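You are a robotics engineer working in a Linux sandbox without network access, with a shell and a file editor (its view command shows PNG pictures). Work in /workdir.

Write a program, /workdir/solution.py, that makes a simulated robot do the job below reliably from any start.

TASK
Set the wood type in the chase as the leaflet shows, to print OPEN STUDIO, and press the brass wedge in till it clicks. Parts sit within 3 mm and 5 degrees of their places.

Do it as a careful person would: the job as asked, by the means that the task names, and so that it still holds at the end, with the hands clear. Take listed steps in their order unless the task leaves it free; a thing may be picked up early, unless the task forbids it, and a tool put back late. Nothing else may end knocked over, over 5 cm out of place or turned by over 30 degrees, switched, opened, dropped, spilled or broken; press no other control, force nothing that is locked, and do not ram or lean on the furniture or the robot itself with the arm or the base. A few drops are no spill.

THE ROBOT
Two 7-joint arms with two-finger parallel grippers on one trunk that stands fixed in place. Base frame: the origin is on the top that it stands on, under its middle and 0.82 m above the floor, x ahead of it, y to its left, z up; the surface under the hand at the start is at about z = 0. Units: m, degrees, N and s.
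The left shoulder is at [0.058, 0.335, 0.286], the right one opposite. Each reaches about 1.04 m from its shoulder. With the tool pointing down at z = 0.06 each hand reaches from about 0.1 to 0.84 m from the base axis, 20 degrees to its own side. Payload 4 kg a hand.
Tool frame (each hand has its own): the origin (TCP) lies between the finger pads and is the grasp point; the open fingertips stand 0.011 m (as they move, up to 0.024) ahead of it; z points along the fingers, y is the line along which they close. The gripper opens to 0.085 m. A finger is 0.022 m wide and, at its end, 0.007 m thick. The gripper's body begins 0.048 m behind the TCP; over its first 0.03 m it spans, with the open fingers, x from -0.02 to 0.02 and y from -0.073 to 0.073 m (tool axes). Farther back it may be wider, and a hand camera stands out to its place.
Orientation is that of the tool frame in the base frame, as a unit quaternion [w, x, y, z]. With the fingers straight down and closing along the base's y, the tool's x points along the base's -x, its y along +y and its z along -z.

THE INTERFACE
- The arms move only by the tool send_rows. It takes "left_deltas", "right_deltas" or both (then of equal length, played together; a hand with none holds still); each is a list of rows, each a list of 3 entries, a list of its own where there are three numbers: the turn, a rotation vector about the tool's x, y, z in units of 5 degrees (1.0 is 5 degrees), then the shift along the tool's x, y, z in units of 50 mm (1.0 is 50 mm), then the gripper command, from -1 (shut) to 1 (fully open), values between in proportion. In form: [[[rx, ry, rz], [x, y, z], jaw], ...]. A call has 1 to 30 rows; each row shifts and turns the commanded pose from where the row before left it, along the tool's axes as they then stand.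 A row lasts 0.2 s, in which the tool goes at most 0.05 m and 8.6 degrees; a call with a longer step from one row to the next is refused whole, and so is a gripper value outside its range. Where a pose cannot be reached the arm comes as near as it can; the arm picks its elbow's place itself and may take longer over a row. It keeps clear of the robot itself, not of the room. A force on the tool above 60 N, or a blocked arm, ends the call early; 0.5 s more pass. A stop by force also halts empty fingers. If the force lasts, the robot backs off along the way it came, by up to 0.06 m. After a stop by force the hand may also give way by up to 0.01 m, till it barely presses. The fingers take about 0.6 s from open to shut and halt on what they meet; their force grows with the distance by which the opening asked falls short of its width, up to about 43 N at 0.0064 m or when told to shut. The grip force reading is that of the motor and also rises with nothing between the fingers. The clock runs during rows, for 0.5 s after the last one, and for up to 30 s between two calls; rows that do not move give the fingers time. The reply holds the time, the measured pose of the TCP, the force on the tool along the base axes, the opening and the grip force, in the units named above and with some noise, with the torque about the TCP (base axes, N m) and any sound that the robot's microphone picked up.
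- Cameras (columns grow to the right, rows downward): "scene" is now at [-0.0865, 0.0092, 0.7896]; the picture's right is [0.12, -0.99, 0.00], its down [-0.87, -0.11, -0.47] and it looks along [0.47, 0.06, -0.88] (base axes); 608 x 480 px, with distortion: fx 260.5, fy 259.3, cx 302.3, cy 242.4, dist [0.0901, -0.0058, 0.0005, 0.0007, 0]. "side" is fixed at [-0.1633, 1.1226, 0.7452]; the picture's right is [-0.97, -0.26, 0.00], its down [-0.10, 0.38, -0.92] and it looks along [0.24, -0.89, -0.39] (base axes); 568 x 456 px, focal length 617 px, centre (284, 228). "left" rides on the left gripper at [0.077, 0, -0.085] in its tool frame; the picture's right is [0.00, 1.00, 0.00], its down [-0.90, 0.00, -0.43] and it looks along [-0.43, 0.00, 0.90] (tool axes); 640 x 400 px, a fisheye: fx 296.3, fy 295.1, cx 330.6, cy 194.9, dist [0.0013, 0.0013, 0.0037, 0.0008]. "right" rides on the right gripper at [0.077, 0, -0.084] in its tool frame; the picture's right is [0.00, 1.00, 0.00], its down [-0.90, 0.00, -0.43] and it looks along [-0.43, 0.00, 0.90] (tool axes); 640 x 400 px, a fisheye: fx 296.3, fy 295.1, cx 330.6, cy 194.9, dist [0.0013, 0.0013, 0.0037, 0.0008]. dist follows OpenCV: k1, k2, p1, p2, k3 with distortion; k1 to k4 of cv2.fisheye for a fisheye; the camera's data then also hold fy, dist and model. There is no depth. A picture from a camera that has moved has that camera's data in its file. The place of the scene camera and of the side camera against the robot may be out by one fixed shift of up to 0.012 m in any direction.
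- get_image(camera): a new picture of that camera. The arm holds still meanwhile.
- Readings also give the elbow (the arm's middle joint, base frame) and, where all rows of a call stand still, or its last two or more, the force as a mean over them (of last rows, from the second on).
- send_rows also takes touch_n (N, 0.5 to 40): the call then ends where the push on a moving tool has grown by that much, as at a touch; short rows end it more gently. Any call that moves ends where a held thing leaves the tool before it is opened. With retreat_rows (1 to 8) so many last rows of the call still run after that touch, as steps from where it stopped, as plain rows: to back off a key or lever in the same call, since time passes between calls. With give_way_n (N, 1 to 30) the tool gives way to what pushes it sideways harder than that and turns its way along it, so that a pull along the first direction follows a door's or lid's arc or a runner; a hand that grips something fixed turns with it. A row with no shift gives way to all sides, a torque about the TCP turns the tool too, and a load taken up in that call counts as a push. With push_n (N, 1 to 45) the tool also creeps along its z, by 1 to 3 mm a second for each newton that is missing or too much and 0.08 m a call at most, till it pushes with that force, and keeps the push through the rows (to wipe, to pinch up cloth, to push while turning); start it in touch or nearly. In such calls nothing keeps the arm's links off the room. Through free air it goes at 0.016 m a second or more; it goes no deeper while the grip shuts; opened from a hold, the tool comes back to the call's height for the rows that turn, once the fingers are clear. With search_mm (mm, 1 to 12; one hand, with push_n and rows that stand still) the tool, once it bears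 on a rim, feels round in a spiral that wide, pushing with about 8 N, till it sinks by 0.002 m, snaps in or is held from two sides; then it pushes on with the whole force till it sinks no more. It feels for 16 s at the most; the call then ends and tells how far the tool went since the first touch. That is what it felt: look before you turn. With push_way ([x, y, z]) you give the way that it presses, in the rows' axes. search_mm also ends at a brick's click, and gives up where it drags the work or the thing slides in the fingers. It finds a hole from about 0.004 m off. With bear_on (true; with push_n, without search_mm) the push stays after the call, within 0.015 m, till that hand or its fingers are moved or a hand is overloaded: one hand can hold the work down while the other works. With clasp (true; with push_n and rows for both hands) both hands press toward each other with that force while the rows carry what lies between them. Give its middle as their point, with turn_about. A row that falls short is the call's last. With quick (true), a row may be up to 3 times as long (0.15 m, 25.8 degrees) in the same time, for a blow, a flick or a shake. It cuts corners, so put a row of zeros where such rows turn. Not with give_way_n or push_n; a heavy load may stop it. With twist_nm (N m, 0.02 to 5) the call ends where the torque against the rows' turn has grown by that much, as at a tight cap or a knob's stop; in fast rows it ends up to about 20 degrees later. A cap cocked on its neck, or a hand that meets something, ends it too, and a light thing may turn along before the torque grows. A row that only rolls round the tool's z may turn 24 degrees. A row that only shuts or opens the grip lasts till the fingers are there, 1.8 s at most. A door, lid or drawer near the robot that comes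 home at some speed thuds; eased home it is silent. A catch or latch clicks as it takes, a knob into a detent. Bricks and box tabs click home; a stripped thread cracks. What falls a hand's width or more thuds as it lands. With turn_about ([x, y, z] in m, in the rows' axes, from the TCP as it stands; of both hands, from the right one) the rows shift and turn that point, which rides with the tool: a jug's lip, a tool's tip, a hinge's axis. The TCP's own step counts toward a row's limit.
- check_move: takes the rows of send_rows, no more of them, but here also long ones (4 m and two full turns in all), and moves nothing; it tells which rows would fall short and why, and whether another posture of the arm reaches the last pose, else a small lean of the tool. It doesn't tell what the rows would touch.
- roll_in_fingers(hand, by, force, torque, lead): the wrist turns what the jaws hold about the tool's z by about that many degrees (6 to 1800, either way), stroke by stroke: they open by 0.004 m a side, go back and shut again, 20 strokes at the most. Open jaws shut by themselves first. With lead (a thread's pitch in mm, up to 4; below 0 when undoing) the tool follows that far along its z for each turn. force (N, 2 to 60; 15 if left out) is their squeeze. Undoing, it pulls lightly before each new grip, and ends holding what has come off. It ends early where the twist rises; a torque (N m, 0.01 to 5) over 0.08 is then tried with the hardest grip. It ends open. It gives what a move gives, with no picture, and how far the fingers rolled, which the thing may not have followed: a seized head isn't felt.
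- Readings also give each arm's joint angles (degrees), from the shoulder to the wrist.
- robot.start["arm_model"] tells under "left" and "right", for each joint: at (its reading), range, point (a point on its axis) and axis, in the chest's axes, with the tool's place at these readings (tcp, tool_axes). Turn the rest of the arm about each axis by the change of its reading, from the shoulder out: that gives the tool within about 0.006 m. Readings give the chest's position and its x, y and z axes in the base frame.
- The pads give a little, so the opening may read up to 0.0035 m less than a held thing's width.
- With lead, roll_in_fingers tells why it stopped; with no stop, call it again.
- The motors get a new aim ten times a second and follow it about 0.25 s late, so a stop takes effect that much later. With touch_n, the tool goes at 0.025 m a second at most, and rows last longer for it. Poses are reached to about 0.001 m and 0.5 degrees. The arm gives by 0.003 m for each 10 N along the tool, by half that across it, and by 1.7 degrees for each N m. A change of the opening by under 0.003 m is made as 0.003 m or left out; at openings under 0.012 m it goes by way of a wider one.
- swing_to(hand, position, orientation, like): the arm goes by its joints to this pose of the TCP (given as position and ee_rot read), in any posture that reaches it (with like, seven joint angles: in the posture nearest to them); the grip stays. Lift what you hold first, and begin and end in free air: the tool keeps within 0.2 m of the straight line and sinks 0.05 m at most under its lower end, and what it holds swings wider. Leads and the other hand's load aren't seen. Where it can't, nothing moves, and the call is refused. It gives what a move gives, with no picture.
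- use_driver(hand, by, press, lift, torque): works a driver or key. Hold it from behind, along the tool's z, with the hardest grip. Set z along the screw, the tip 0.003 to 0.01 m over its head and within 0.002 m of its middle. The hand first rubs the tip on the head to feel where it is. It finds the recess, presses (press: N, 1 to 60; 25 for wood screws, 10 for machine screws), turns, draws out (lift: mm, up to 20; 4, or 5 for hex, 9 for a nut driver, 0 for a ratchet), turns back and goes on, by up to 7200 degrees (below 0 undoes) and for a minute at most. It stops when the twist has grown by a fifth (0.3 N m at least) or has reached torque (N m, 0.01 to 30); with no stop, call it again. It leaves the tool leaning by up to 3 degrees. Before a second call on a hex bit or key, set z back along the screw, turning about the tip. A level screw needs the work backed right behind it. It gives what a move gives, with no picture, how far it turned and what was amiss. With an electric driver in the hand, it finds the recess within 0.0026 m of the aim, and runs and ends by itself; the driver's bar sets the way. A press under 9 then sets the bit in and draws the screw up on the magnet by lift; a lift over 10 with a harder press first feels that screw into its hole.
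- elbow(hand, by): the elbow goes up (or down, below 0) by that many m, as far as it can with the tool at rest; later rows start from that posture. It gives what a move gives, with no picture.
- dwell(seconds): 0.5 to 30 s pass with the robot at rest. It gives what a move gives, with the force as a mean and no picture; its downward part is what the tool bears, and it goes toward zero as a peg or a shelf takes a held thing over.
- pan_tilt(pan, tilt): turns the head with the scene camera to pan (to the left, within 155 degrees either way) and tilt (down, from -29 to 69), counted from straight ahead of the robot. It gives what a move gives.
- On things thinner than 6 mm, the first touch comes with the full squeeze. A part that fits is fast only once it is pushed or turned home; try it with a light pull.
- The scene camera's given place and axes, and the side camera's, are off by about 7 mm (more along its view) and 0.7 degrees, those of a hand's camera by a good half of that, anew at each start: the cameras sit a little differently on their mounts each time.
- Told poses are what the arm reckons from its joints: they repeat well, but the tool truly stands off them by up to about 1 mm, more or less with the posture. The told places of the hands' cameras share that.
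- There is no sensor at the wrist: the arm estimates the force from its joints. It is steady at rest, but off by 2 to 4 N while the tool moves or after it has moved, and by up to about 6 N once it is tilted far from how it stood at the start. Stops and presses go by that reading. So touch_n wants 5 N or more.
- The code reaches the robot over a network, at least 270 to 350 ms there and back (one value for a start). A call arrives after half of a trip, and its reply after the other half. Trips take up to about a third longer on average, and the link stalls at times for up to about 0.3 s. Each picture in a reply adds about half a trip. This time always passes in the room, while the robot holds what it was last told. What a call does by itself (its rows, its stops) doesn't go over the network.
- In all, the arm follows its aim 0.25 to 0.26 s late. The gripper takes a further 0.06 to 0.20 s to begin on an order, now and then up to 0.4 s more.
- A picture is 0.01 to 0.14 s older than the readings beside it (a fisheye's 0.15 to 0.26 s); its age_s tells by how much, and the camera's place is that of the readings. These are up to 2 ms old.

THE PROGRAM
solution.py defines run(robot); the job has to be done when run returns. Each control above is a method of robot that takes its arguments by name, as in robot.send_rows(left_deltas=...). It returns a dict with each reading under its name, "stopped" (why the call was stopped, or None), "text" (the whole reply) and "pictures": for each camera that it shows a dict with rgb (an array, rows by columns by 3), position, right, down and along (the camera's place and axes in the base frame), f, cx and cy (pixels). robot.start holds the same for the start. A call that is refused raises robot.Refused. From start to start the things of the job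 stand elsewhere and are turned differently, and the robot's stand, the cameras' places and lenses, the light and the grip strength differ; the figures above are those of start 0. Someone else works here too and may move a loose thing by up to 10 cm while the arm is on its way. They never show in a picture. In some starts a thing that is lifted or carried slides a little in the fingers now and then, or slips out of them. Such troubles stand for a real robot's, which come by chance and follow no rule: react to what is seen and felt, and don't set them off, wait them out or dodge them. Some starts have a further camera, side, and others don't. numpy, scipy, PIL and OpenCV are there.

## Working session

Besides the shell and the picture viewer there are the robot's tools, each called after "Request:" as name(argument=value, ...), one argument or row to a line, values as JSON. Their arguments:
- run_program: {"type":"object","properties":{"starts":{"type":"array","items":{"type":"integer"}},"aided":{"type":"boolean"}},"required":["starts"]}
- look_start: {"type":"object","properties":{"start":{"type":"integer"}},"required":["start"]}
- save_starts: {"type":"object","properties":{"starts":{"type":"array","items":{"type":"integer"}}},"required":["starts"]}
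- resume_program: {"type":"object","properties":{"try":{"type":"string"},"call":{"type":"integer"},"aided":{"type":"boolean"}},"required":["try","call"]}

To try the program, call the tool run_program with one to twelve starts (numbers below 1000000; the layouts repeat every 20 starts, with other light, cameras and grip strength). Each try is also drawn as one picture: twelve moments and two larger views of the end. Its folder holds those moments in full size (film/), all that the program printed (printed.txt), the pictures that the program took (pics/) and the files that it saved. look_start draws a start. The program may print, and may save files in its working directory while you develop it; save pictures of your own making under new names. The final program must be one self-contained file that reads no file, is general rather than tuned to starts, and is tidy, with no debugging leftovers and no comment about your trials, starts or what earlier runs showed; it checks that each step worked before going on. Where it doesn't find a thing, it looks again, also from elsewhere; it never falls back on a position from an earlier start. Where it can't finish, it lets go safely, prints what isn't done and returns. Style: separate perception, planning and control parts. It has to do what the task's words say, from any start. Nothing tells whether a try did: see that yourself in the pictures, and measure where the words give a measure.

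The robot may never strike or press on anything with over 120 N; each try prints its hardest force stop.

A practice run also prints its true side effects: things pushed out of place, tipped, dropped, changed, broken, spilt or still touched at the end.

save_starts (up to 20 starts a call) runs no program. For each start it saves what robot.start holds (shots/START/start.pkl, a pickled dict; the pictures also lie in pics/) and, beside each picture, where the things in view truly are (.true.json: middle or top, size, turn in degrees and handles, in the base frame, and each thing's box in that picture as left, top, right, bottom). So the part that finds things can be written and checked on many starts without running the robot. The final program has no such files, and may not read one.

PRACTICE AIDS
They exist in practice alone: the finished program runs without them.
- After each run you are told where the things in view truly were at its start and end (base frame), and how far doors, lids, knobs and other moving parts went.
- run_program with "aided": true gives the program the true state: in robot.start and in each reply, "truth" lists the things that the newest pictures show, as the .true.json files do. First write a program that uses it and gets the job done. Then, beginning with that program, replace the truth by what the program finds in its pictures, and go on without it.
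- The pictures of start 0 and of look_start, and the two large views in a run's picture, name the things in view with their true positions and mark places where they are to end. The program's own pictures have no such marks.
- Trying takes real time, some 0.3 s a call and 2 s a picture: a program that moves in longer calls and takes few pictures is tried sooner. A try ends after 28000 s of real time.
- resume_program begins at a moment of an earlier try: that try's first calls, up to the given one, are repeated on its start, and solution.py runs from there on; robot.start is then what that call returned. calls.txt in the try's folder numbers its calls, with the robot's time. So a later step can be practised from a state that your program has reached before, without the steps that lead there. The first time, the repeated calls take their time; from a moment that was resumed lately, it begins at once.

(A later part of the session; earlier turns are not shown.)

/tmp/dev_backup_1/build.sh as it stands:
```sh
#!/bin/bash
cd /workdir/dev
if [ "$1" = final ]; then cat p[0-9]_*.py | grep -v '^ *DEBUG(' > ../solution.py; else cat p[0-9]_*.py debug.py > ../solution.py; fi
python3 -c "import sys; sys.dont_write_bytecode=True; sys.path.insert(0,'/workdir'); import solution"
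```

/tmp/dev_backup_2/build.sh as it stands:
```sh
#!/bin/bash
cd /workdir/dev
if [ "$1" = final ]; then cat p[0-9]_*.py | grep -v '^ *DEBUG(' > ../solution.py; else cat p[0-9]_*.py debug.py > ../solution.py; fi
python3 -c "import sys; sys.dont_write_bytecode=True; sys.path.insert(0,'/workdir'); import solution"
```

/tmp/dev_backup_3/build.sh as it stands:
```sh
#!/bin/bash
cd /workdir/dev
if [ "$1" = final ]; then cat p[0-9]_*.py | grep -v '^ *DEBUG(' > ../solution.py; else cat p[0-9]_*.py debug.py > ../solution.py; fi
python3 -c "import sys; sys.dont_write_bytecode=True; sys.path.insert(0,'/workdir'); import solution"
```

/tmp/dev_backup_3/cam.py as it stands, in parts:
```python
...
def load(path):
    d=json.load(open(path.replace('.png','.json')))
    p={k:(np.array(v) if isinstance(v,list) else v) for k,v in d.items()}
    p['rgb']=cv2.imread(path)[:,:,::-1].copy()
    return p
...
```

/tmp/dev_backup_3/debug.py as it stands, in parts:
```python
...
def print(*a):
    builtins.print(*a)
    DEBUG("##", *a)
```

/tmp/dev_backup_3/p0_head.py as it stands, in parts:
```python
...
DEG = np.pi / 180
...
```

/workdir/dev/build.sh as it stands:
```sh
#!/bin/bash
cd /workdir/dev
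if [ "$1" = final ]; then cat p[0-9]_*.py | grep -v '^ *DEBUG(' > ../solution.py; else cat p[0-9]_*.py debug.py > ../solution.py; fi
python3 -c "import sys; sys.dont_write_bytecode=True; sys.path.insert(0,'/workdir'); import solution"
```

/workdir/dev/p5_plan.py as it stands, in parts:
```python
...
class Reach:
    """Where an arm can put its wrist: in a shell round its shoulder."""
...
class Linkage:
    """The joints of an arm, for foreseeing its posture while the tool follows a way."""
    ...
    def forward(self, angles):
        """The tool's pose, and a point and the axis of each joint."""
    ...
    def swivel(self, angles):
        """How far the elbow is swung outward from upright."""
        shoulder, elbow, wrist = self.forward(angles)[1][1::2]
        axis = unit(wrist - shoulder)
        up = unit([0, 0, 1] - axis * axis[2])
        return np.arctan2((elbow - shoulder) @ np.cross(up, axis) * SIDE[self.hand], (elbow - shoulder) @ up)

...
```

```bash
cd /workdir/runs; sed -n '615,632p;681p' 020_start29/debug.txt | grep -v 'hit \|refit' | sed 's/F\[[^]]*\]//; s/{[^}]*}//' | cut -c1-230; cat ../dev/t_common.py; sed -n 1,30p ../dev/t25.py; ls 020_start29 020_start29/film | head -40
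```

```text
box 3 [234.3  57.2  39.6] 0.83
plan right 6.22370626550075 [-0.  0.] [-0.  0.] 0 [286. -65.  26.]
check right every row is in reach
## moving spacer to a better place
move 774.6 r [234.7, 56.6, 104.4] e[0.1, 0.0, -0.6]  w64.5    J[25, 53, -70, 106, 56, 65, 63] E[0.36, -0.2, 0.54]
move 776.9 r [234.5, 56.5, 81.5] e[-0.6, -0.3, -0.5]  w58.3    J[26, 55, -68, 107, 59, 63, 60] E[0.37, -0.19, 0.53]
move 779.1 r [235.6, 56.4, 55.4] e[0.5, -0.4, -0.6]  w58.3    J[27, 57, -65, 108, 62, 60, 58] E[0.38, -0.18, 0.52]
move 780.9 r [235.8, 56.4, 55.8] e[0.7, -0.4, -0.2]  w44.3    J[27, 57, -65, 108, 62, 60, 58] E[0.38, -0.18, 0.52]
move 782.5 r [235.4, 56.1, 104.8] e[0.3, -0.7, -0.2]  w44.3    J[25, 53, -70, 106, 56, 65, 62] E[0.37, -0.2, 0.54]
check right every row is in reach
move 785.2 r [235.6, 56.6, 105.1] e[0.5, -0.2, 0.1]  w44.3 elbow 0.088   J[40, 37, -38, 106, 30, 47, 85] E[0.25, -0.18, 0.63]
move 788.0 r [293.3, -58.5, 117.2] e[7.7, 6.6, 12.2]  w44.3  stopped in row 9 (right hand): the arm was blocked; the commanded pose is now the measured one  J[2, 62, -52, 87, 10, 81, 126] E[0.43, -0.32, 0.49]
move 825.3 r [279.3, -27.3, 117.8] e[6.7, 7.6, 12.8]  w44.3    J[6, 63, -53, 86, 9, 79, 124] E[0.43, -0.3, 0.48]
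import sys,glob,pickle,time,json,os
sys.path.insert(0,'/workdir/dev')
for f in sorted(glob.glob('/workdir/dev/p[0-9]_*.py')): exec(compile(open(f).read(),f,'exec'))
from cam import load
np.set_printoptions(precision=2,suppress=True,linewidth=170)
CAMT=pose((0.077,0,-0.0845),np.array([[0,-0.9026,-0.4305],[1,0,0],[0,-0.4305,0.9026]]))
def hview(path,mount=None,opening=0.0853):
    p=load(path); v=View(p); return View(p,mount,v.told@inverse(CAMT),opening)
def show(v,bodies,sc=2,reach=2,crop=None,others=()):
    im=cv2.resize((255*(v.rgb/255)**0.75).astype('uint8'),None,fx=sc,fy=sc,interpolation=cv2.INTER_CUBIC)
    for b in bodies:
        e=match_edges(v,b,[o for o in list(bodies)+list(others) if o is not b],reach)
        if not len(e.points): continue
        r=e.misfit(b.pose)
        for q,k in zip((v.project(transform(b.pose,e.points))+.5)*sc-.5,r):
            cv2.circle(im,tuple(np.round(q*16).astype(int)),12,(0,255,0) if abs(k)<.8 else (0,80,255),-1,shift=4)
    if crop is not None: im=im[crop[1]*sc:crop[3]*sc,crop[0]*sc:crop[2]*sc]
    return im[:,:,::-1]
def wire(v,b,im,sc):
    im=np.ascontiguousarray(im)
    for q in (v.project(transform(b.pose,b.shape.points))+.5)*sc-.5: cv2.circle(im,tuple(np.round(q*16).astype(int)),8,(255,255,0),-1,shift=4)
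    return im
def txt(T): return f"{T[:3,3]*1e3} yaw {heading(T)/DEG:.2f} tilt {tilt(T)/DEG:.1f}"
DEBUG=lambda *a:None
def pic_at(run,t):
    d=glob.glob(f'/workdir/runs/{run}*')[0]
    times=[float(l.split()[1]) for l in open(d+'/calls.txt') if 'get_image' in l]
    pics=[p for p in sorted(glob.glob(d+'/pics/*.png')) if not os.path.basename(p).startswith('000')]
    return pics[next((i for i,x in enumerate(times) if x>=t),-1)]
def run_mount(run,hand):
    import re
    d=glob.glob(f'/workdir/runs/{run}*')[0]
    m=[l for l in open(d+'/debug.txt') if l.startswith('mount '+hand)][-1]
    return nudge(np.array(json.loads(re.search(r'\[.*?\]',m).group(0)))/[1e3,1e3,1e3,57.3,57.3,57.3])
def rview(run,t,opening=0.085):
    p=pic_at(run,t); return hview(p,run_mount(run,'left' if 'left' in p else 'right'),opening)
from t_common import *
import re
class J(Typesetter):
    def __init__(s,w): s.world=w; s.slots=lay_out()
class A(Arm):
    astray=False
    def __init__(s,st,hand):
        s.hand=hand; s.reading=st; m,c=st['arm_model'][hand],np.array(st['chest position']); s.reach,s.linkage=Reach(m,c),Linkage(hand,m,c,s.tool)
        s.aim=upright(hand,*PARKING[hand]); s.q=s.linkage.follow(np.array(POSTURES[hand][-1])*DEG,s.aim)
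for n in map(int,sys.argv[1:]):
    st=pickle.load(open(f'/workdir/shots/{n}/start.pkl','rb')); T=[t for f in glob.glob(f'/workdir/shots/{n}/pics/*.true.json') for t in json.load(open(f))['things'] if t['name']=='type chase'][0]
    w=World(); w.move_chase(shift(*T['centre'][:2],BOARD_TOP)@turn(z=T['yaw']*DEG)); w.board=w.chase.pose; j=J(w); out=f"{n} {T['centre'][:2]} "
    for hand in ('right','left'):
        a=A(st,hand); out+=' '+hand+' '
        for slot in j.slots:
            j.neighbour_edge=lambda s: s.x+s.shape.size[0]/2
            stops=j.setting_stops(slot,hand,w.board@shift(-SIDE[hand]*(0.25 if slot.alone else 0.145),0))
            if not a.reach.allows(*stops,*map(lifted,stops)): out+='-'; continue
            q=a.q
            for k,(s,g) in enumerate(zip([a.aim,*stops],stops)):
                way,q=a.plan(q,s,g)
                if q is None: break
            out+='+' if q is not None else str(k)
    print(out,flush=True)
020_start29:
calls.txt
debug.txt
film
film.png
pics
printed.txt
solution.py

020_start29/film:
00_0s.png
01_61s.png
02_97s.png
03_159s.png
04_222s.png
05_351s.png
06_483s.png
07_708s.png
08_832s.png
09_1025s.png
10_1196s.png
11_1410s.png
```

View /workdir/runs/020_start29/film.png

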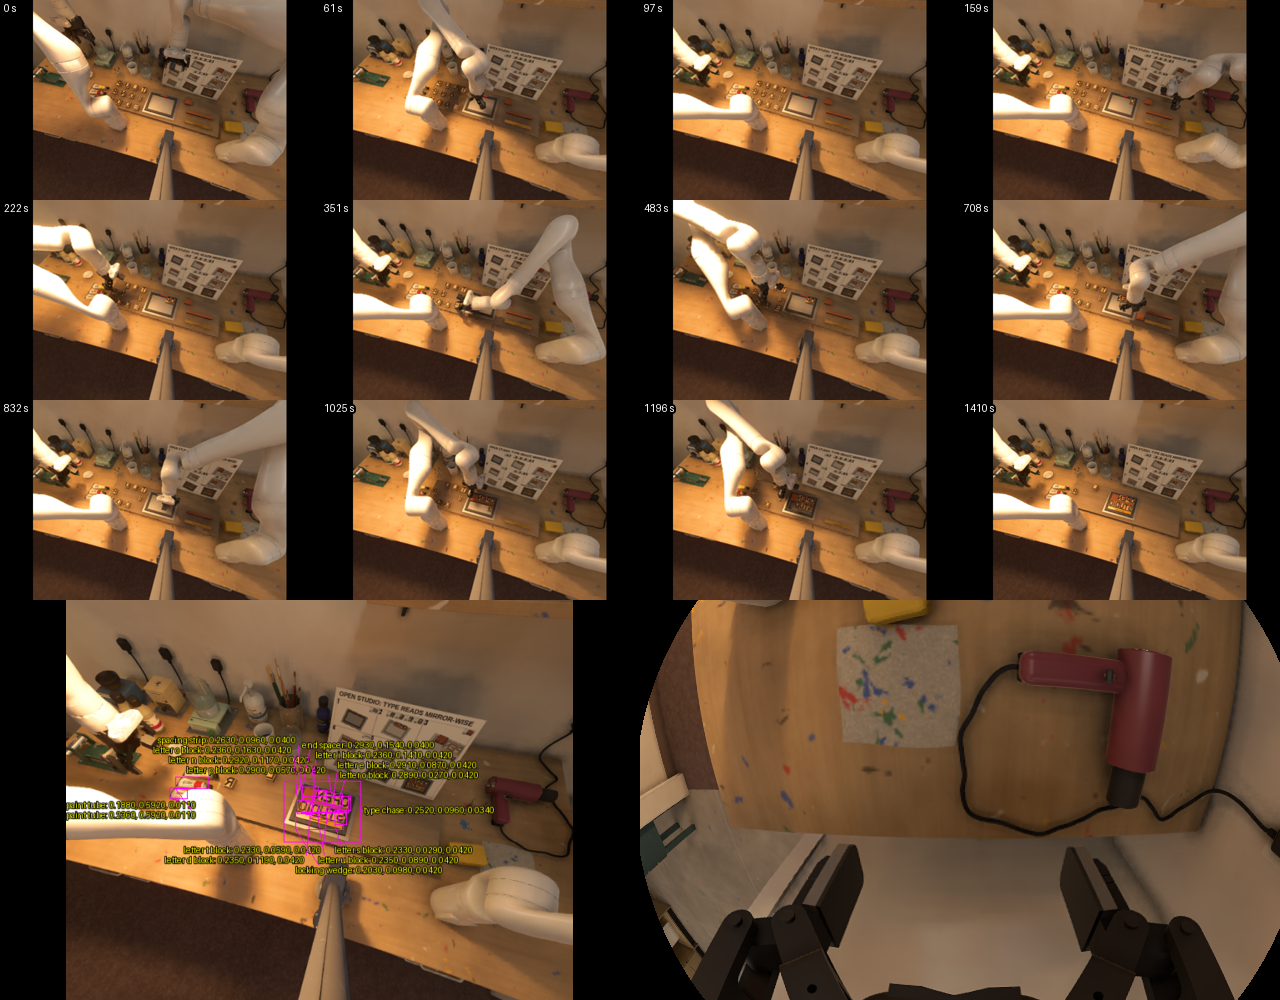

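```bash
cd /workdir/dev; cat > t30.py <<'EOF'
from t_common import *
st=pickle.load(open('/workdir/shots/9/start.pkl','rb'))
class A(Arm):
    def __init__(s,st,hand):
        s.hand=hand; s.reading=st; m,c=st['arm_model'][hand],np.array(st['chest position']); s.reach,s.linkage=Reach(m,c),Linkage(hand,m,c,s.tool)
a=A(st,'right')
for q in ([25, 53, -70, 106, 56, 65, 62],[40, 37, -38, 106, 30, 47, 85],[2, 62, -52, 87, 10, 81, 126],[6, 63, -53, 86, 9, 79, 124],[48, 61, -64, 78, 55, 75, 148]):
    q=np.array(q)*DEG; T,p,ax=a.linkage.forward(q); print(T[:3,3],'z',T[:3,2],'x',T[:3,0],'elbow',p[3],'wrist',p[5],'sw',a.linkage.swivel(q)/DEG)
for f in glob.glob('/workdir/shots/9/pics/*.true.json'):
    for t in json.load(open(f))['things']:
        if 'leaflet' in t['name'] or 'chase' in t['name']: print(t)
EOF
python3 t30.py; grep -n "" /workdir/runs/020_start29/calls.txt | awk '$2>782 && $2<789' | cut -c1-400
```

```text
[0.23 0.05 0.1 ] z [ 0.   -0.01 -1.  ] x [-1.    0.03 -0.  ] elbow [ 0.37 -0.2   0.54] wrist [0.23 0.06 0.41] sw 51.59532039601323
[0.24 0.06 0.1 ] z [-0.    0.01 -1.  ] x [-1.    0.03  0.  ] elbow [ 0.26 -0.17  0.62] wrist [0.24 0.06 0.41] sw 23.267627862718996
[ 0.3  -0.06  0.12] z [-0.73  0.03 -0.68] x [-0.68  0.01  0.73] elbow [ 0.43 -0.33  0.49] wrist [ 0.52 -0.07  0.33] sw 44.93164047656438
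[ 0.28 -0.02  0.12] z [-0.73  0.04 -0.68] x [-0.68 -0.01  0.73] elbow [ 0.43 -0.3   0.48] wrist [ 0.51 -0.04  0.33] sw 46.195944757394244
[0.19 0.21 0.1 ] z [ 0.01 -0.01 -1.  ] x [-0.14 -0.99  0.01] elbow [ 0.31 -0.06  0.49] wrist [0.18 0.21 0.41] sw 54.049150444038325
{'name': 'type chase', 'centre': [0.252, 0.097, 0.034], 'size': [0.226, 0.178, 0.015], 'yaw': -92.0, 'tilt': 0, 'foot_top_z': [0.026, 0.041], 'box': [139, 303, 218, 342]}
{'name': 'type setting leaflet', 'centre': [0.489, -0.073, 0.143], 'size': [0.42, 0.145, 0.287], 'yaw': -95.0, 'tilt': 0, 'foot_top_z': [0.0, 0.287], 'box': [98, 195, 197, 319]}
{'name': 'type chase', 'centre': [0.252, 0.097, 0.034], 'size': [0.226, 0.178, 0.015], 'yaw': -92.0, 'tilt': 0, 'foot_top_z': [0.026, 0.041], 'box': [262, 207, 356, 283]}
{'name': 'type setting leaflet', 'centre': [0.489, -0.073, 0.143], 'size': [0.42, 0.145, 0.287], 'yaw': -95.0, 'tilt': 0, 'foot_top_z': [0.0, 0.287], 'box': [312, 88, 517, 239]}
{'name': 'type chase', 'centre': [0.252, 0.097, 0.034], 'size': [0.226, 0.178, 0.015], 'yaw': -92.0, 'tilt': 0, 'foot_top_z': [0.026, 0.041], 'box': [254, -66, 528, 121]}
{'name': 'type setting leaflet', 'centre': [0.489, -0.073, 0.143], 'size': [0.42, 0.145, 0.287], 'yaw': -95.0, 'tilt': 0, 'foot_top_z': [0.0, 0.287], 'box': [-10, 152, 464, 469]}
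{'name': 'type chase', 'centre': [0.252, 0.097, 0.034], 'size': [0.226, 0.178, 0.015], 'yaw': -92.0, 'tilt': 0, 'foot_top_z': [0.026, 0.041], 'box': [37, -55, 204, 104]}
{'name': 'type setting leaflet', 'centre': [0.489, -0.073, 0.143], 'size': [0.42, 0.145, 0.287], 'yaw': -95.0, 'tilt': 0, 'foot_top_z': [0.0, 0.287], 'box': [-7, 107, 176, 327]}
436:436 782.5 s send_rows
437:437 782.9 s check_move
438:438 785.2 s elbow
439:439 788.0 s send_rows
```

```bash
cd /workdir/dev; ./build.sh; rm -rf /tmp/dev_backup_4; cp -r /workdir/dev /tmp/dev_backup_4
```

```text
(no output)
```

Request:
run_program(
  starts=[31,32,33,34,35,36,37,38,39,40],
)

```text
start 31: the program ran to its end; ended at 843 s after 527 calls; force stops 0; side effects: none; picture: runs/021_start31/film.png
truly, at the start (base frame, m): type chase middle [0.271, 0.0, 0.034], turned -90.0 degrees; letter o block middle [0.271, 0.22, 0.038], turned -90.0 degrees; letter p block middle [0.343, 0.35, 0.038], turned -90.0 degrees; letter e block middle [0.199, 0.155, 0.038], turned -90.0 degrees; letter n block middle [0.271, 0.285, 0.038], turned -90.0 degrees; letter s block middle [0.199, 0.35, 0.038], turned -90.0 degrees; letter t block middle [0.343, 0.155, 0.038], turned -90.0 degrees; letter u block middle [0.343, 0.285, 0.038], turned -90.0 degrees; letter d block middle [0.199, 0.285, 0.038], turned -90.0 degrees; letter i block middle [0.271, 0.155, 0.038], turned -90.0 degrees; letter o block middle [0.199, 0.22, 0.038], turned -90.0 degrees; end spacer middle [0.341, -0.175, 0.036], turned -90.0 degrees; spacing strip middle [0.266, -0.26, 0.036], turned -90.0 degrees; locking wedge middle [0.201, -0.26, 0.037], turned -90.0 degrees; filbert brush middle [0.598, 0.253, 0.144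], turned 126.0 degrees; type setting leaflet middle [0.488, -0.105, 0.143], turned -95.0 degrees
truly, at the end (base frame, m): type chase middle [0.271, 0.0, 0.034], turned -90.0 degrees; letter o block middle [0.31, -0.068, 0.042], turned -90.0 degrees; letter p block middle [0.31, -0.038, 0.042], turned -90.0 degrees; letter e block middle [0.31, -0.008, 0.042], turned -90.0 degrees; letter n block middle [0.31, 0.022, 0.042], turned -90.0 degrees; letter s block middle [0.254, -0.068, 0.042], turned -90.0 degrees; letter t block middle [0.254, -0.038, 0.042], turned -90.0 degrees; letter u block middle [0.253, -0.008, 0.042], turned -90.0 degrees; letter d block middle [0.254, 0.022, 0.042], turned -90.0 degrees; letter i block middle [0.254, 0.044, 0.042], turned -90.0 degrees; letter o block middle [0.254, 0.067, 0.042], turned -90.0 degrees; end spacer middle [0.31, 0.059, 0.04], turned -90.0 degrees; spacing strip middle [0.282, -0.001, 0.04], turned -90.0 degrees; locking wedge middle [0.222, 0.0, 0.042], turned -90.0 degrees; paint tube middle [0.188, 0.492, 0.011], turned 91.0 degrees; hair dryer power switch middle [0.434, -0.577, 0.065], turned to -0.0 degrees (shut 0.0, open 50.0)
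truly, parts that move: hair dryer power switch turns from 0 (shut) to 50 (open) degrees: -0 at the start, -0 to -0 on the way, -0 at the end
O is set
P is set
E is set
N is set
spacer is set
strip is set
S is set
T is set
U is set
D is set
I is set
O is set
OPEN STUDIO is set and the wedge has clicked home

start 32: the program ran to its end; ended at 894 s after 533 calls; force stops 0; side effects: none; picture: runs/021_start32/film.png
truly, at the start (base frame, m): type chase middle [0.3, 0.088, 0.034], turned -87.0 degrees; letter o block middle [0.289, 0.308, 0.038], turned -87.0 degrees; letter p block middle [0.354, 0.441, 0.038], turned -87.0 degrees; letter e block middle [0.22, 0.239, 0.038], turned -87.0 degrees; letter n block middle [0.285, 0.373, 0.038], turned -87.0 degrees; letter s block middle [0.21, 0.434, 0.038], turned -87.0 degrees; letter t block middle [0.364, 0.247, 0.038], turned -87.0 degrees; letter u block middle [0.357, 0.377, 0.038], turned -87.0 degrees; letter d block middle [0.213, 0.369, 0.038], turned -87.0 degrees; letter i block middle [0.292, 0.243, 0.038], turned -87.0 degrees; letter o block middle [0.217, 0.304, 0.038], turned -87.0 degrees; end spacer middle [0.379, -0.083, 0.036], turned -87.0 degrees; spacing strip middle [0.308, -0.172, 0.036], turned -87.0 degrees; locking wedge middle [0.243, -0.175, 0.037], turned -87.0 degrees; medium bottle pump middle [0.66, 0.485, 0.163], slid to -0.0 (shut 0.0, open 0.014); washing beaker middle [0.606, 0.665, 0.11], turned -90.0 degrees
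truly, at the end (base frame, m): type chase middle [0.3, 0.088, 0.034], turned -87.0 degrees; letter o block middle [0.343, 0.022, 0.042], turned -87.0 degrees; letter p block middle [0.341, 0.052, 0.042], turned -87.0 degrees; letter e block middle [0.339, 0.082, 0.042], turned -87.0 degrees; letter n block middle [0.338, 0.112, 0.042], turned -87.0 degrees; letter s block middle [0.286, 0.019, 0.042], turned -87.0 degrees; letter t block middle [0.285, 0.049, 0.042], turned -87.0 degrees; letter u block middle [0.283, 0.079, 0.042], turned -87.0 degrees; letter d block middle [0.281, 0.109, 0.042], turned -87.0 degrees; letter i block middle [0.28, 0.131, 0.042], turned -87.0 degrees; letter o block middle [0.279, 0.154, 0.042], turned -87.0 degrees; end spacer middle [0.336, 0.149, 0.04], turned -87.0 degrees; spacing strip middle [0.311, 0.088, 0.04], turned -87.0 degrees; locking wedge middle [0.252, 0.085, 0.042], turned -87.0 degrees; paint tube middle [0.238, 0.592, 0.011], turned 91.0 degrees; tube cap middle [0.238, 0.521, 0.021], turned 91.0 degrees
truly, parts that move: medium bottle pump slides from 0 (shut) to 14 (open) mm: -0 at the start, -0 to -0 on the way, -0 at the end
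O is set
another try: P is not where it was
moving P to a better place
P is set
E is set
moving N to a better place
N is set
spacer is set
strip is set
moving S to a better place
S is set
T is set
U is set
moving D to a better place
D is set
I is set
O is set
OPEN STUDIO is set and the wedge has clicked home

start 33: the program ran to its end; ended at 969 s after 554 calls; force stops 0; side effects: none; picture: runs/021_start33/film.png
truly, at the start (base frame, m): type chase middle [0.306, 0.026, 0.034], turned -90.0 degrees; letter o block middle [0.304, 0.246, 0.038], turned -90.0 degrees; letter p block middle [0.375, 0.377, 0.038], turned -90.0 degrees; letter e block middle [0.233, 0.181, 0.038], turned -90.0 degrees; letter n block middle [0.304, 0.311, 0.038], turned -90.0 degrees; letter s block middle [0.231, 0.376, 0.038], turned -90.0 degrees; letter t block middle [0.377, 0.182, 0.038], turned -90.0 degrees; letter u block middle [0.376, 0.312, 0.038], turned -90.0 degrees; letter d block middle [0.232, 0.311, 0.038], turned -90.0 degrees; letter i block middle [0.305, 0.181, 0.038], turned -90.0 degrees; letter o block middle [0.232, 0.246, 0.038], turned -90.0 degrees; end spacer middle [0.377, -0.148, 0.036], turned -90.0 degrees; spacing strip middle [0.302, -0.234, 0.036], turned -90.0 degrees; locking wedge middle [0.237, -0.234, 0.037], turned -90.0 degrees; filbert brush middle [0.648, 0.303, 0.144], turned 126.0 degrees; round brush middle [0.638, 0.265, 0.114], turned -162.0 degrees
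truly, at the end (base frame, m): type chase middle [0.306, 0.026, 0.034], turned -90.0 degrees; letter o block middle [0.345, -0.042, 0.042], turned -90.0 degrees; letter p block middle [0.345, -0.012, 0.042], turned -90.0 degrees; letter e block middle [0.345, 0.018, 0.042], turned -90.0 degrees; letter n block middle [0.344, 0.048, 0.042], turned -90.0 degrees; letter s block middle [0.289, -0.042, 0.042], turned -90.0 degrees; letter t block middle [0.288, -0.012, 0.042], turned -90.0 degrees; letter u block middle [0.288, 0.018, 0.042], turned -89.0 degrees; letter d block middle [0.288, 0.051, 0.042], turned -88.0 degrees; letter i block middle [0.271, 0.092, 0.037], turned 91.0 degrees; letter o block middle [0.232, 0.246, 0.038], turned -90.0 degrees; end spacer middle [0.344, 0.086, 0.04], turned -90.0 degrees; spacing strip middle [0.317, 0.026, 0.04], turned -90.0 degrees; locking wedge middle [0.237, -0.234, 0.037], turned -90.0 degrees; paint tube middle [0.238, 0.542, 0.011], turned 91.0 degrees; paint tube middle [0.286, 0.542, 0.011], turned 91.0 degrees
truly, parts that move: hair dryer power switch turns from 0 (shut) to 50 (open) degrees: -0 at the start, -0 to -0 on the way, -0 at the end
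O is set
P is set
E is set
another try: N is not where it was
moving N to a better place
another try: the left arm stopped on its way: stopped in row 10 (left hand): the held thing left the tool; the commanded pose is now the measured one
N has slipped out of the fingers
N lies tilted by 178 degrees
moving N to a better place
N lies tilted by 86 degrees
moving N to a better place
N lies tilted by 86 degrees
moving N to a better place
N is set
spacer is set
strip is set
moving S to a better place
S is set
T is set
U is set
D is set
another try: I is not where it was
I lies tilted by 91 degrees
not done, because I can't be taken up as it lies; still to be set: I, O, wedge

start 34: the program ran to its end; ended at 669 s after 416 calls; force stops 0; side effects: none; picture: runs/021_start34/film.png
truly, at the start (base frame, m): type chase middle [0.305, 0.043, 0.034], turned -89.0 degrees; letter o block middle [0.303, 0.263, 0.038], turned -89.0 degrees; letter p block middle [0.374, 0.394, 0.038], turned -89.0 degrees; letter e block middle [0.232, 0.198, 0.038], turned -89.0 degrees; letter n block middle [0.302, 0.328, 0.038], turned -89.0 degrees; letter s block middle [0.23, 0.393, 0.038], turned -89.0 degrees; letter t block middle [0.376, 0.199, 0.038], turned -89.0 degrees; letter u block middle [0.374, 0.329, 0.038], turned -89.0 degrees; letter d block middle [0.23, 0.328, 0.038], turned -89.0 degrees; letter i block middle [0.304, 0.198, 0.038], turned -89.0 degrees; letter o block middle [0.231, 0.263, 0.038], turned -89.0 degrees; end spacer middle [0.377, -0.131, 0.036], turned -89.0 degrees; spacing strip middle [0.303, -0.217, 0.036], turned -89.0 degrees; locking wedge middle [0.238, -0.217, 0.037], turned -89.0 degrees; medium bottle pump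 middle [0.66, 0.435, 0.163], slid to -0.0 (shut 0.0, open 0.014); filbert brush middle [0.648, 0.303, 0.144], turned 126.0 degrees
truly, at the end (base frame, m): type chase middle [0.305, 0.043, 0.034], turned -89.0 degrees; letter o block middle [0.345, -0.024, 0.042], turned -89.0 degrees; letter p block middle [0.345, 0.006, 0.042], turned -89.0 degrees; letter e block middle [0.344, 0.036, 0.042], turned -89.0 degrees; letter n block middle [0.344, 0.066, 0.042], turned -89.0 degrees; letter s block middle [0.289, -0.025, 0.042], turned -89.0 degrees; letter t block middle [0.289, 0.005, 0.042], turned -89.0 degrees; letter u block middle [0.288, 0.035, 0.042], turned -89.0 degrees; letter d block middle [0.288, 0.065, 0.042], turned -89.0 degrees; letter i block middle [0.288, 0.087, 0.042], turned -89.0 degrees; letter o block middle [0.288, 0.11, 0.042], turned -89.0 degrees; end spacer middle [0.344, 0.104, 0.04], turned -89.0 degrees; spacing strip middle [0.316, 0.043, 0.04], turned -89.0 degrees; locking wedge middle [0.257, 0.043, 0.042], turned -90.0 degrees; paint tube middle [0.238, 0.542, 0.011], turned 91.0 degrees; paint tube middle [0.286, 0.542, 0.011], turned 91.0 degrees
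truly, parts that move: medium bottle pump slides from 0 (shut) to 14 (open) mm: -0 at the start, -0 to -0 on the way, -0 at the end
O is set
P is set
E is set
N is set
spacer is set
strip is set
moving S to a better place
S is set
T is set
U is set
D is set
I is set
O is set
OPEN STUDIO is set and the wedge has clicked home

start 35: the program ran to its end; ended at 732 s after 463 calls; force stops 0; side effects: none; picture: runs/021_start35/film.png
truly, at the start (base frame, m): type chase middle [0.271, 0.0, 0.034], turned -90.0 degrees; letter o block middle [0.271, 0.22, 0.038], turned -90.0 degrees; letter p block middle [0.343, 0.35, 0.038], turned -90.0 degrees; letter e block middle [0.199, 0.155, 0.038], turned -90.0 degrees; letter n block middle [0.271, 0.285, 0.038], turned -90.0 degrees; letter s block middle [0.199, 0.35, 0.038], turned -90.0 degrees; letter t block middle [0.343, 0.155, 0.038], turned -90.0 degrees; letter u block middle [0.343, 0.285, 0.038], turned -90.0 degrees; letter d block middle [0.199, 0.285, 0.038], turned -90.0 degrees; letter i block middle [0.271, 0.155, 0.038], turned -90.0 degrees; letter o block middle [0.199, 0.22, 0.038], turned -90.0 degrees; end spacer middle [0.341, -0.175, 0.036], turned -90.0 degrees; spacing strip middle [0.266, -0.26, 0.036], turned -90.0 degrees; locking wedge middle [0.201, -0.26, 0.037], turned -90.0 degrees; type setting leaflet middle [0.485, -0.089, 0.143], turned -94.0 degrees; filbert brush middle [0.598, 0.253, 0.144], turned 126.0 degrees
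truly, at the end (base frame, m): type chase middle [0.271, 0.0, 0.034], turned -90.0 degrees; letter o block middle [0.31, -0.068, 0.042], turned -90.0 degrees; letter p block middle [0.31, -0.038, 0.042], turned -90.0 degrees; letter e block middle [0.31, -0.008, 0.042], turned -90.0 degrees; letter n block middle [0.31, 0.022, 0.042], turned -90.0 degrees; letter s block middle [0.254, -0.068, 0.042], turned -90.0 degrees; letter t block middle [0.254, -0.038, 0.042], turned -90.0 degrees; letter u block middle [0.254, -0.008, 0.042], turned -90.0 degrees; letter d block middle [0.254, 0.022, 0.042], turned -90.0 degrees; letter i block middle [0.254, 0.044, 0.042], turned -90.0 degrees; letter o block middle [0.254, 0.067, 0.042], turned -90.0 degrees; end spacer middle [0.31, 0.06, 0.04], turned -90.0 degrees; spacing strip middle [0.282, 0.0, 0.04], turned -90.0 degrees; locking wedge middle [0.223, 0.0, 0.042], turned -90.0 degrees; paint tube middle [0.188, 0.492, 0.011], turned 91.0 degrees; hair dryer power switch middle [0.434, -0.577, 0.065], turned to -0.0 degrees (shut 0.0, open 50.0)
truly, parts that move: hair dryer power switch turns from 0 (shut) to 50 (open) degrees: -0 at the start, -0 to -0 on the way, -0 at the end
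O is set
P is set
E is set
N is set
spacer is set
strip is set
S is set
T is set
U is set
D is set
I is set
O is set
OPEN STUDIO is set and the wedge has clicked home

start 36: the program ran to its end; ended at 855 s after 500 calls; force stops 0; side effects: none; picture: runs/021_start36/film.png
truly, at the start (base frame, m): type chase middle [0.296, 0.1, 0.034], turned -89.0 degrees; letter o block middle [0.291, 0.32, 0.038], turned -89.0 degrees; letter p block middle [0.359, 0.452, 0.038], turned -89.0 degrees; letter e block middle [0.22, 0.253, 0.038], turned -89.0 degrees; letter n block middle [0.289, 0.385, 0.038], turned -89.0 degrees; letter s block middle [0.215, 0.448, 0.038], turned -89.0 degrees; letter t block middle [0.364, 0.257, 0.038], turned -89.0 degrees; letter u block middle [0.361, 0.387, 0.038], turned -89.0 degrees; letter d block middle [0.217, 0.383, 0.038], turned -89.0 degrees; letter i block middle [0.292, 0.255, 0.038], turned -89.0 degrees; letter o block middle [0.219, 0.318, 0.038], turned -89.0 degrees; end spacer middle [0.371, -0.073, 0.036], turned -89.0 degrees; spacing strip middle [0.298, -0.16, 0.036], turned -89.0 degrees; locking wedge middle [0.233, -0.161, 0.037], turned -89.0 degrees; type setting leaflet middle [0.532, -0.059, 0.143], turned -94.0 degrees; muller middle [0.473, 0.485, 0.052], turned -90.0 degrees
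truly, at the end (base frame, m): type chase middle [0.297, 0.1, 0.034], turned -88.0 degrees; letter o block middle [0.337, 0.033, 0.042], turned -88.0 degrees; letter p block middle [0.337, 0.063, 0.042], turned -88.0 degrees; letter e block middle [0.336, 0.093, 0.042], turned -88.0 degrees; letter n block middle [0.335, 0.123, 0.042], turned -88.0 degrees; letter s block middle [0.281, 0.032, 0.042], turned -88.0 degrees; letter t block middle [0.28, 0.061, 0.042], turned -88.0 degrees; letter u block middle [0.28, 0.091, 0.042], turned -88.0 degrees; letter d block middle [0.279, 0.122, 0.042], turned -89.0 degrees; letter i block middle [0.278, 0.144, 0.042], turned -89.0 degrees; letter o block middle [0.278, 0.166, 0.042], turned -88.0 degrees; end spacer middle [0.334, 0.16, 0.04], turned -88.0 degrees; spacing strip middle [0.308, 0.1, 0.04], turned -88.0 degrees; locking wedge middle [0.248, 0.098, 0.042], turned -89.0 degrees; paint tube middle [0.238, 0.592, 0.011], turned 91.0 degrees; tube cap middle [0.238, 0.521, 0.021], turned 91.0 degrees
O is set
P is set
E is set
moving N to a better place
another try: the fingers missed N
moving N to a better place
N is set
spacer is set
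strip is set
moving S to a better place
S is set
T is set
U is set
moving D to a better place
D is set
I is set
O is set
OPEN STUDIO is set and the wedge has clicked home

start 37: the program ran to its end; ended at 788 s after 478 calls; force stops 0; side effects: none; picture: runs/021_start37/film.png
truly, at the start (base frame, m): type chase middle [0.31, -0.013, 0.034], turned -91.0 degrees; letter o block middle [0.313, 0.207, 0.038], turned -91.0 degrees; letter p block middle [0.387, 0.337, 0.038], turned -91.0 degrees; letter e block middle [0.24, 0.143, 0.038], turned -91.0 degrees; letter n block middle [0.314, 0.272, 0.038], turned -91.0 degrees; letter s block middle [0.243, 0.338, 0.038], turned -91.0 degrees; letter t block middle [0.384, 0.142, 0.038], turned -91.0 degrees; letter u block middle [0.386, 0.272, 0.038], turned -91.0 degrees; letter d block middle [0.242, 0.273, 0.038], turned -91.0 degrees; letter i block middle [0.312, 0.142, 0.038], turned -91.0 degrees; letter o block middle [0.241, 0.208, 0.038], turned -91.0 degrees; end spacer middle [0.378, -0.188, 0.036], turned -91.0 degrees; spacing strip middle [0.302, -0.272, 0.036], turned -91.0 degrees; locking wedge middle [0.237, -0.272, 0.037], turned -91.0 degrees; type setting leaflet middle [0.526, -0.149, 0.143], turned -90.0 degrees; letter l block middle [0.385, 0.207, 0.038], turned -91.0 degrees
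truly, at the end (base frame, m): type chase middle [0.31, -0.013, 0.034], turned -91.0 degrees; letter o block middle [0.349, -0.081, 0.042], turned -91.0 degrees; letter p block middle [0.349, -0.051, 0.042], turned -91.0 degrees; letter e block middle [0.349, -0.021, 0.042], turned -91.0 degrees; letter n block middle [0.35, 0.009, 0.042], turned -91.0 degrees; letter s block middle [0.293, -0.08, 0.042], turned -91.0 degrees; letter t block middle [0.293, -0.05, 0.042], turned -91.0 degrees; letter u block middle [0.293, -0.02, 0.042], turned -91.0 degrees; letter d block middle [0.294, 0.01, 0.042], turned -91.0 degrees; letter i block middle [0.294, 0.032, 0.042], turned -91.0 degrees; letter o block middle [0.294, 0.055, 0.042], turned -91.0 degrees; end spacer middle [0.35, 0.047, 0.04], turned -91.0 degrees; spacing strip middle [0.321, -0.013, 0.04], turned -91.0 degrees; locking wedge middle [0.262, -0.012, 0.042], turned -91.0 degrees; paint tube middle [0.238, 0.492, 0.011], turned 91.0 degrees; sponge middle [0.273, -0.475, 0.018]
O is set
P is set
another try: E is not where it was
E is set
N is set
spacer is set
strip is set
S is set
T is set
U is set
D is set
I is set
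O is set
OPEN STUDIO is set and the wedge has clicked home

start 38: the program ran to its end; ended at 711 s after 424 calls; force stops 0; side effects: none; picture: runs/021_start38/film.png
truly, at the start (base frame, m): type chase middle [0.293, 0.005, 0.034], turned -89.0 degrees; letter o block middle [0.289, 0.225, 0.038], turned -89.0 degrees; letter p block middle [0.358, 0.357, 0.038], turned -89.0 degrees; letter e block middle [0.218, 0.159, 0.038], turned -89.0 degrees; letter n block middle [0.288, 0.29, 0.038], turned -89.0 degrees; letter s block middle [0.214, 0.354, 0.038], turned -89.0 degrees; letter t block middle [0.362, 0.162, 0.038], turned -89.0 degrees; letter u block middle [0.36, 0.292, 0.038], turned -89.0 degrees; letter d block middle [0.216, 0.289, 0.038], turned -89.0 degrees; letter i block middle [0.29, 0.16, 0.038], turned -89.0 degrees; letter o block middle [0.217, 0.224, 0.038], turned -89.0 degrees; end spacer middle [0.367, -0.168, 0.036], turned -89.0 degrees; spacing strip middle [0.294, -0.255, 0.036], turned -89.0 degrees; locking wedge middle [0.229, -0.256, 0.037], turned -89.0 degrees; type setting leaflet middle [0.522, -0.149, 0.143], turned -88.0 degrees; letter l block middle [0.361, 0.227, 0.038], turned -89.0 degrees
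truly, at the end (base frame, m): type chase middle [0.293, 0.005, 0.034], turned -89.0 degrees; letter o block middle [0.334, -0.062, 0.042], turned -89.0 degrees; letter p block middle [0.333, -0.032, 0.042], turned -89.0 degrees; letter e block middle [0.332, -0.002, 0.042], turned -89.0 degrees; letter n block middle [0.332, 0.028, 0.042], turned -89.0 degrees; letter s block middle [0.278, -0.063, 0.042], turned -89.0 degrees; letter t block middle [0.277, -0.033, 0.042], turned -89.0 degrees; letter u block middle [0.276, -0.003, 0.042], turned -89.0 degrees; letter d block middle [0.276, 0.027, 0.042], turned -89.0 degrees; letter i block middle [0.275, 0.049, 0.042], turned -89.0 degrees; letter o block middle [0.275, 0.072, 0.042], turned -89.0 degrees; end spacer middle [0.331, 0.066, 0.04], turned -89.0 degrees; spacing strip middle [0.304, 0.005, 0.04], turned -89.0 degrees; locking wedge middle [0.245, 0.004, 0.042], turned -89.0 degrees; paint tube middle [0.238, 0.492, 0.011], turned 91.0 degrees; sponge middle [0.273, -0.475, 0.018]
O is set
P is set
E is set
N is set
spacer is set
strip is set
S is set
T is set
U is set
D is set
I is set
O is set
OPEN STUDIO is set and the wedge has clicked home

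start 39: the program ran to its end; ended at 759 s after 455 calls; force stops 0; side effects: none; picture: runs/021_start39/film.png
truly, at the start (base frame, m): type chase middle [0.268, 0.043, 0.034], turned -90.0 degrees; letter o block middle [0.268, 0.263, 0.038], turned -90.0 degrees; letter p block middle [0.339, 0.393, 0.038], turned -90.0 degrees; letter e block middle [0.196, 0.198, 0.038], turned -90.0 degrees; letter n block middle [0.267, 0.328, 0.038], turned -90.0 degrees; letter s block middle [0.195, 0.393, 0.038], turned -90.0 degrees; letter t block middle [0.34, 0.198, 0.038], turned -90.0 degrees; letter u block middle [0.339, 0.328, 0.038], turned -90.0 degrees; letter d block middle [0.195, 0.328, 0.038], turned -90.0 degrees; letter i block middle [0.268, 0.198, 0.038], turned -90.0 degrees; letter o block middle [0.196, 0.263, 0.038], turned -90.0 degrees; end spacer middle [0.338, -0.132, 0.036], turned -90.0 degrees; spacing strip middle [0.263, -0.217, 0.036], turned -90.0 degrees; locking wedge middle [0.198, -0.217, 0.037], turned -90.0 degrees; type setting leaflet middle [0.477, -0.045, 0.143], turned -91.0 degrees; filbert brush middle [0.598, 0.303, 0.144], turned 126.0 degrees
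truly, at the end (base frame, m): type chase middle [0.268, 0.043, 0.034], turned -90.0 degrees; letter o block middle [0.307, -0.025, 0.042], turned -90.0 degrees; letter p block middle [0.307, 0.005, 0.042], turned -90.0 degrees; letter e block middle [0.307, 0.035, 0.042], turned -90.0 degrees; letter n block middle [0.307, 0.065, 0.042], turned -90.0 degrees; letter s block middle [0.251, -0.025, 0.042], turned -90.0 degrees; letter t block middle [0.251, 0.005, 0.042], turned -90.0 degrees; letter u block middle [0.251, 0.035, 0.042], turned -90.0 degrees; letter d block middle [0.251, 0.065, 0.042], turned -90.0 degrees; letter i block middle [0.251, 0.087, 0.042], turned -90.0 degrees; letter o block middle [0.251, 0.111, 0.042], turned -90.0 degrees; end spacer middle [0.307, 0.103, 0.04], turned -90.0 degrees; spacing strip middle [0.279, 0.043, 0.04], turned -90.0 degrees; locking wedge middle [0.22, 0.043, 0.042], turned -90.0 degrees; paint tube middle [0.188, 0.542, 0.011], turned 91.0 degrees; paint tube middle [0.236, 0.542, 0.011], turned 91.0 degrees
truly, parts that move: hair dryer power switch turns from 0 (shut) to 50 (open) degrees: -0 at the start, -0 to -0 on the way, -0 at the end
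O is set
P is set
E is set
N is set
spacer is set
strip is set
moving S to a better place
S is set
T is set
U is set
D is set
I is set
O is set
OPEN STUDIO is set and the wedge has clicked home

start 40: the program ran to its end; ended at 697 s after 429 calls; force stops 0; side effects: none; picture: runs/021_start40/film.png
truly, at the start (base frame, m): type chase middle [0.29, -0.013, 0.034], turned -92.0 degrees; letter o block middle [0.298, 0.207, 0.038], turned -92.0 degrees; letter p block middle [0.375, 0.334, 0.038], turned -92.0 degrees; letter e block middle [0.223, 0.145, 0.038], turned -92.0 degrees; letter n block middle [0.3, 0.272, 0.038], turned -92.0 degrees; letter s block middle [0.231, 0.34, 0.038], turned -92.0 degrees; letter t block middle [0.367, 0.139, 0.038], turned -92.0 degrees; letter u block middle [0.372, 0.269, 0.038], turned -92.0 degrees; letter d block middle [0.228, 0.275, 0.038], turned -92.0 degrees; letter i block middle [0.295, 0.142, 0.038], turned -92.0 degrees; letter o block middle [0.226, 0.21, 0.038], turned -92.0 degrees; end spacer middle [0.353, -0.19, 0.036], turned -92.0 degrees; spacing strip middle [0.275, -0.272, 0.036], turned -92.0 degrees; locking wedge middle [0.21, -0.27, 0.037], turned -92.0 degrees; type setting leaflet middle [0.52, -0.134, 0.143], turned -91.0 degrees; filbert brush middle [0.648, 0.253, 0.144], turned 126.0 degrees
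truly, at the end (base frame, m): type chase middle [0.29, -0.013, 0.034], turned -92.0 degrees; letter o block middle [0.326, -0.082, 0.042], turned -92.0 degrees; letter p block middle [0.327, -0.052, 0.042], turned -92.0 degrees; letter e block middle [0.328, -0.022, 0.042], turned -92.0 degrees; letter n block middle [0.329, 0.008, 0.042], turned -92.0 degrees; letter s block middle [0.27, -0.08, 0.042], turned -92.0 degrees; letter t block middle [0.271, -0.05, 0.042], turned -92.0 degrees; letter u block middle [0.272, -0.02, 0.042], turned -92.0 degrees; letter d block middle [0.273, 0.01, 0.042], turned -92.0 degrees; letter i block middle [0.274, 0.032, 0.042], turned -92.0 degrees; letter o block middle [0.275, 0.054, 0.042], turned -92.0 degrees; end spacer middle [0.331, 0.045, 0.04], turned -92.0 degrees; spacing strip middle [0.301, -0.013, 0.04], turned -92.0 degrees; locking wedge middle [0.241, -0.011, 0.042], turned -92.0 degrees; paint tube middle [0.238, 0.492, 0.011], turned 91.0 degrees; paint tube middle [0.286, 0.492, 0.011], turned 91.0 degrees
O is set
P is set
E is set
N is set
spacer is set
moving strip to a better place
another try: the fingers met something beside strip
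strip is set
S is set
T is set
U is set
D is set
I is set
O is set
OPEN STUDIO is set and the wedge has clicked home
```

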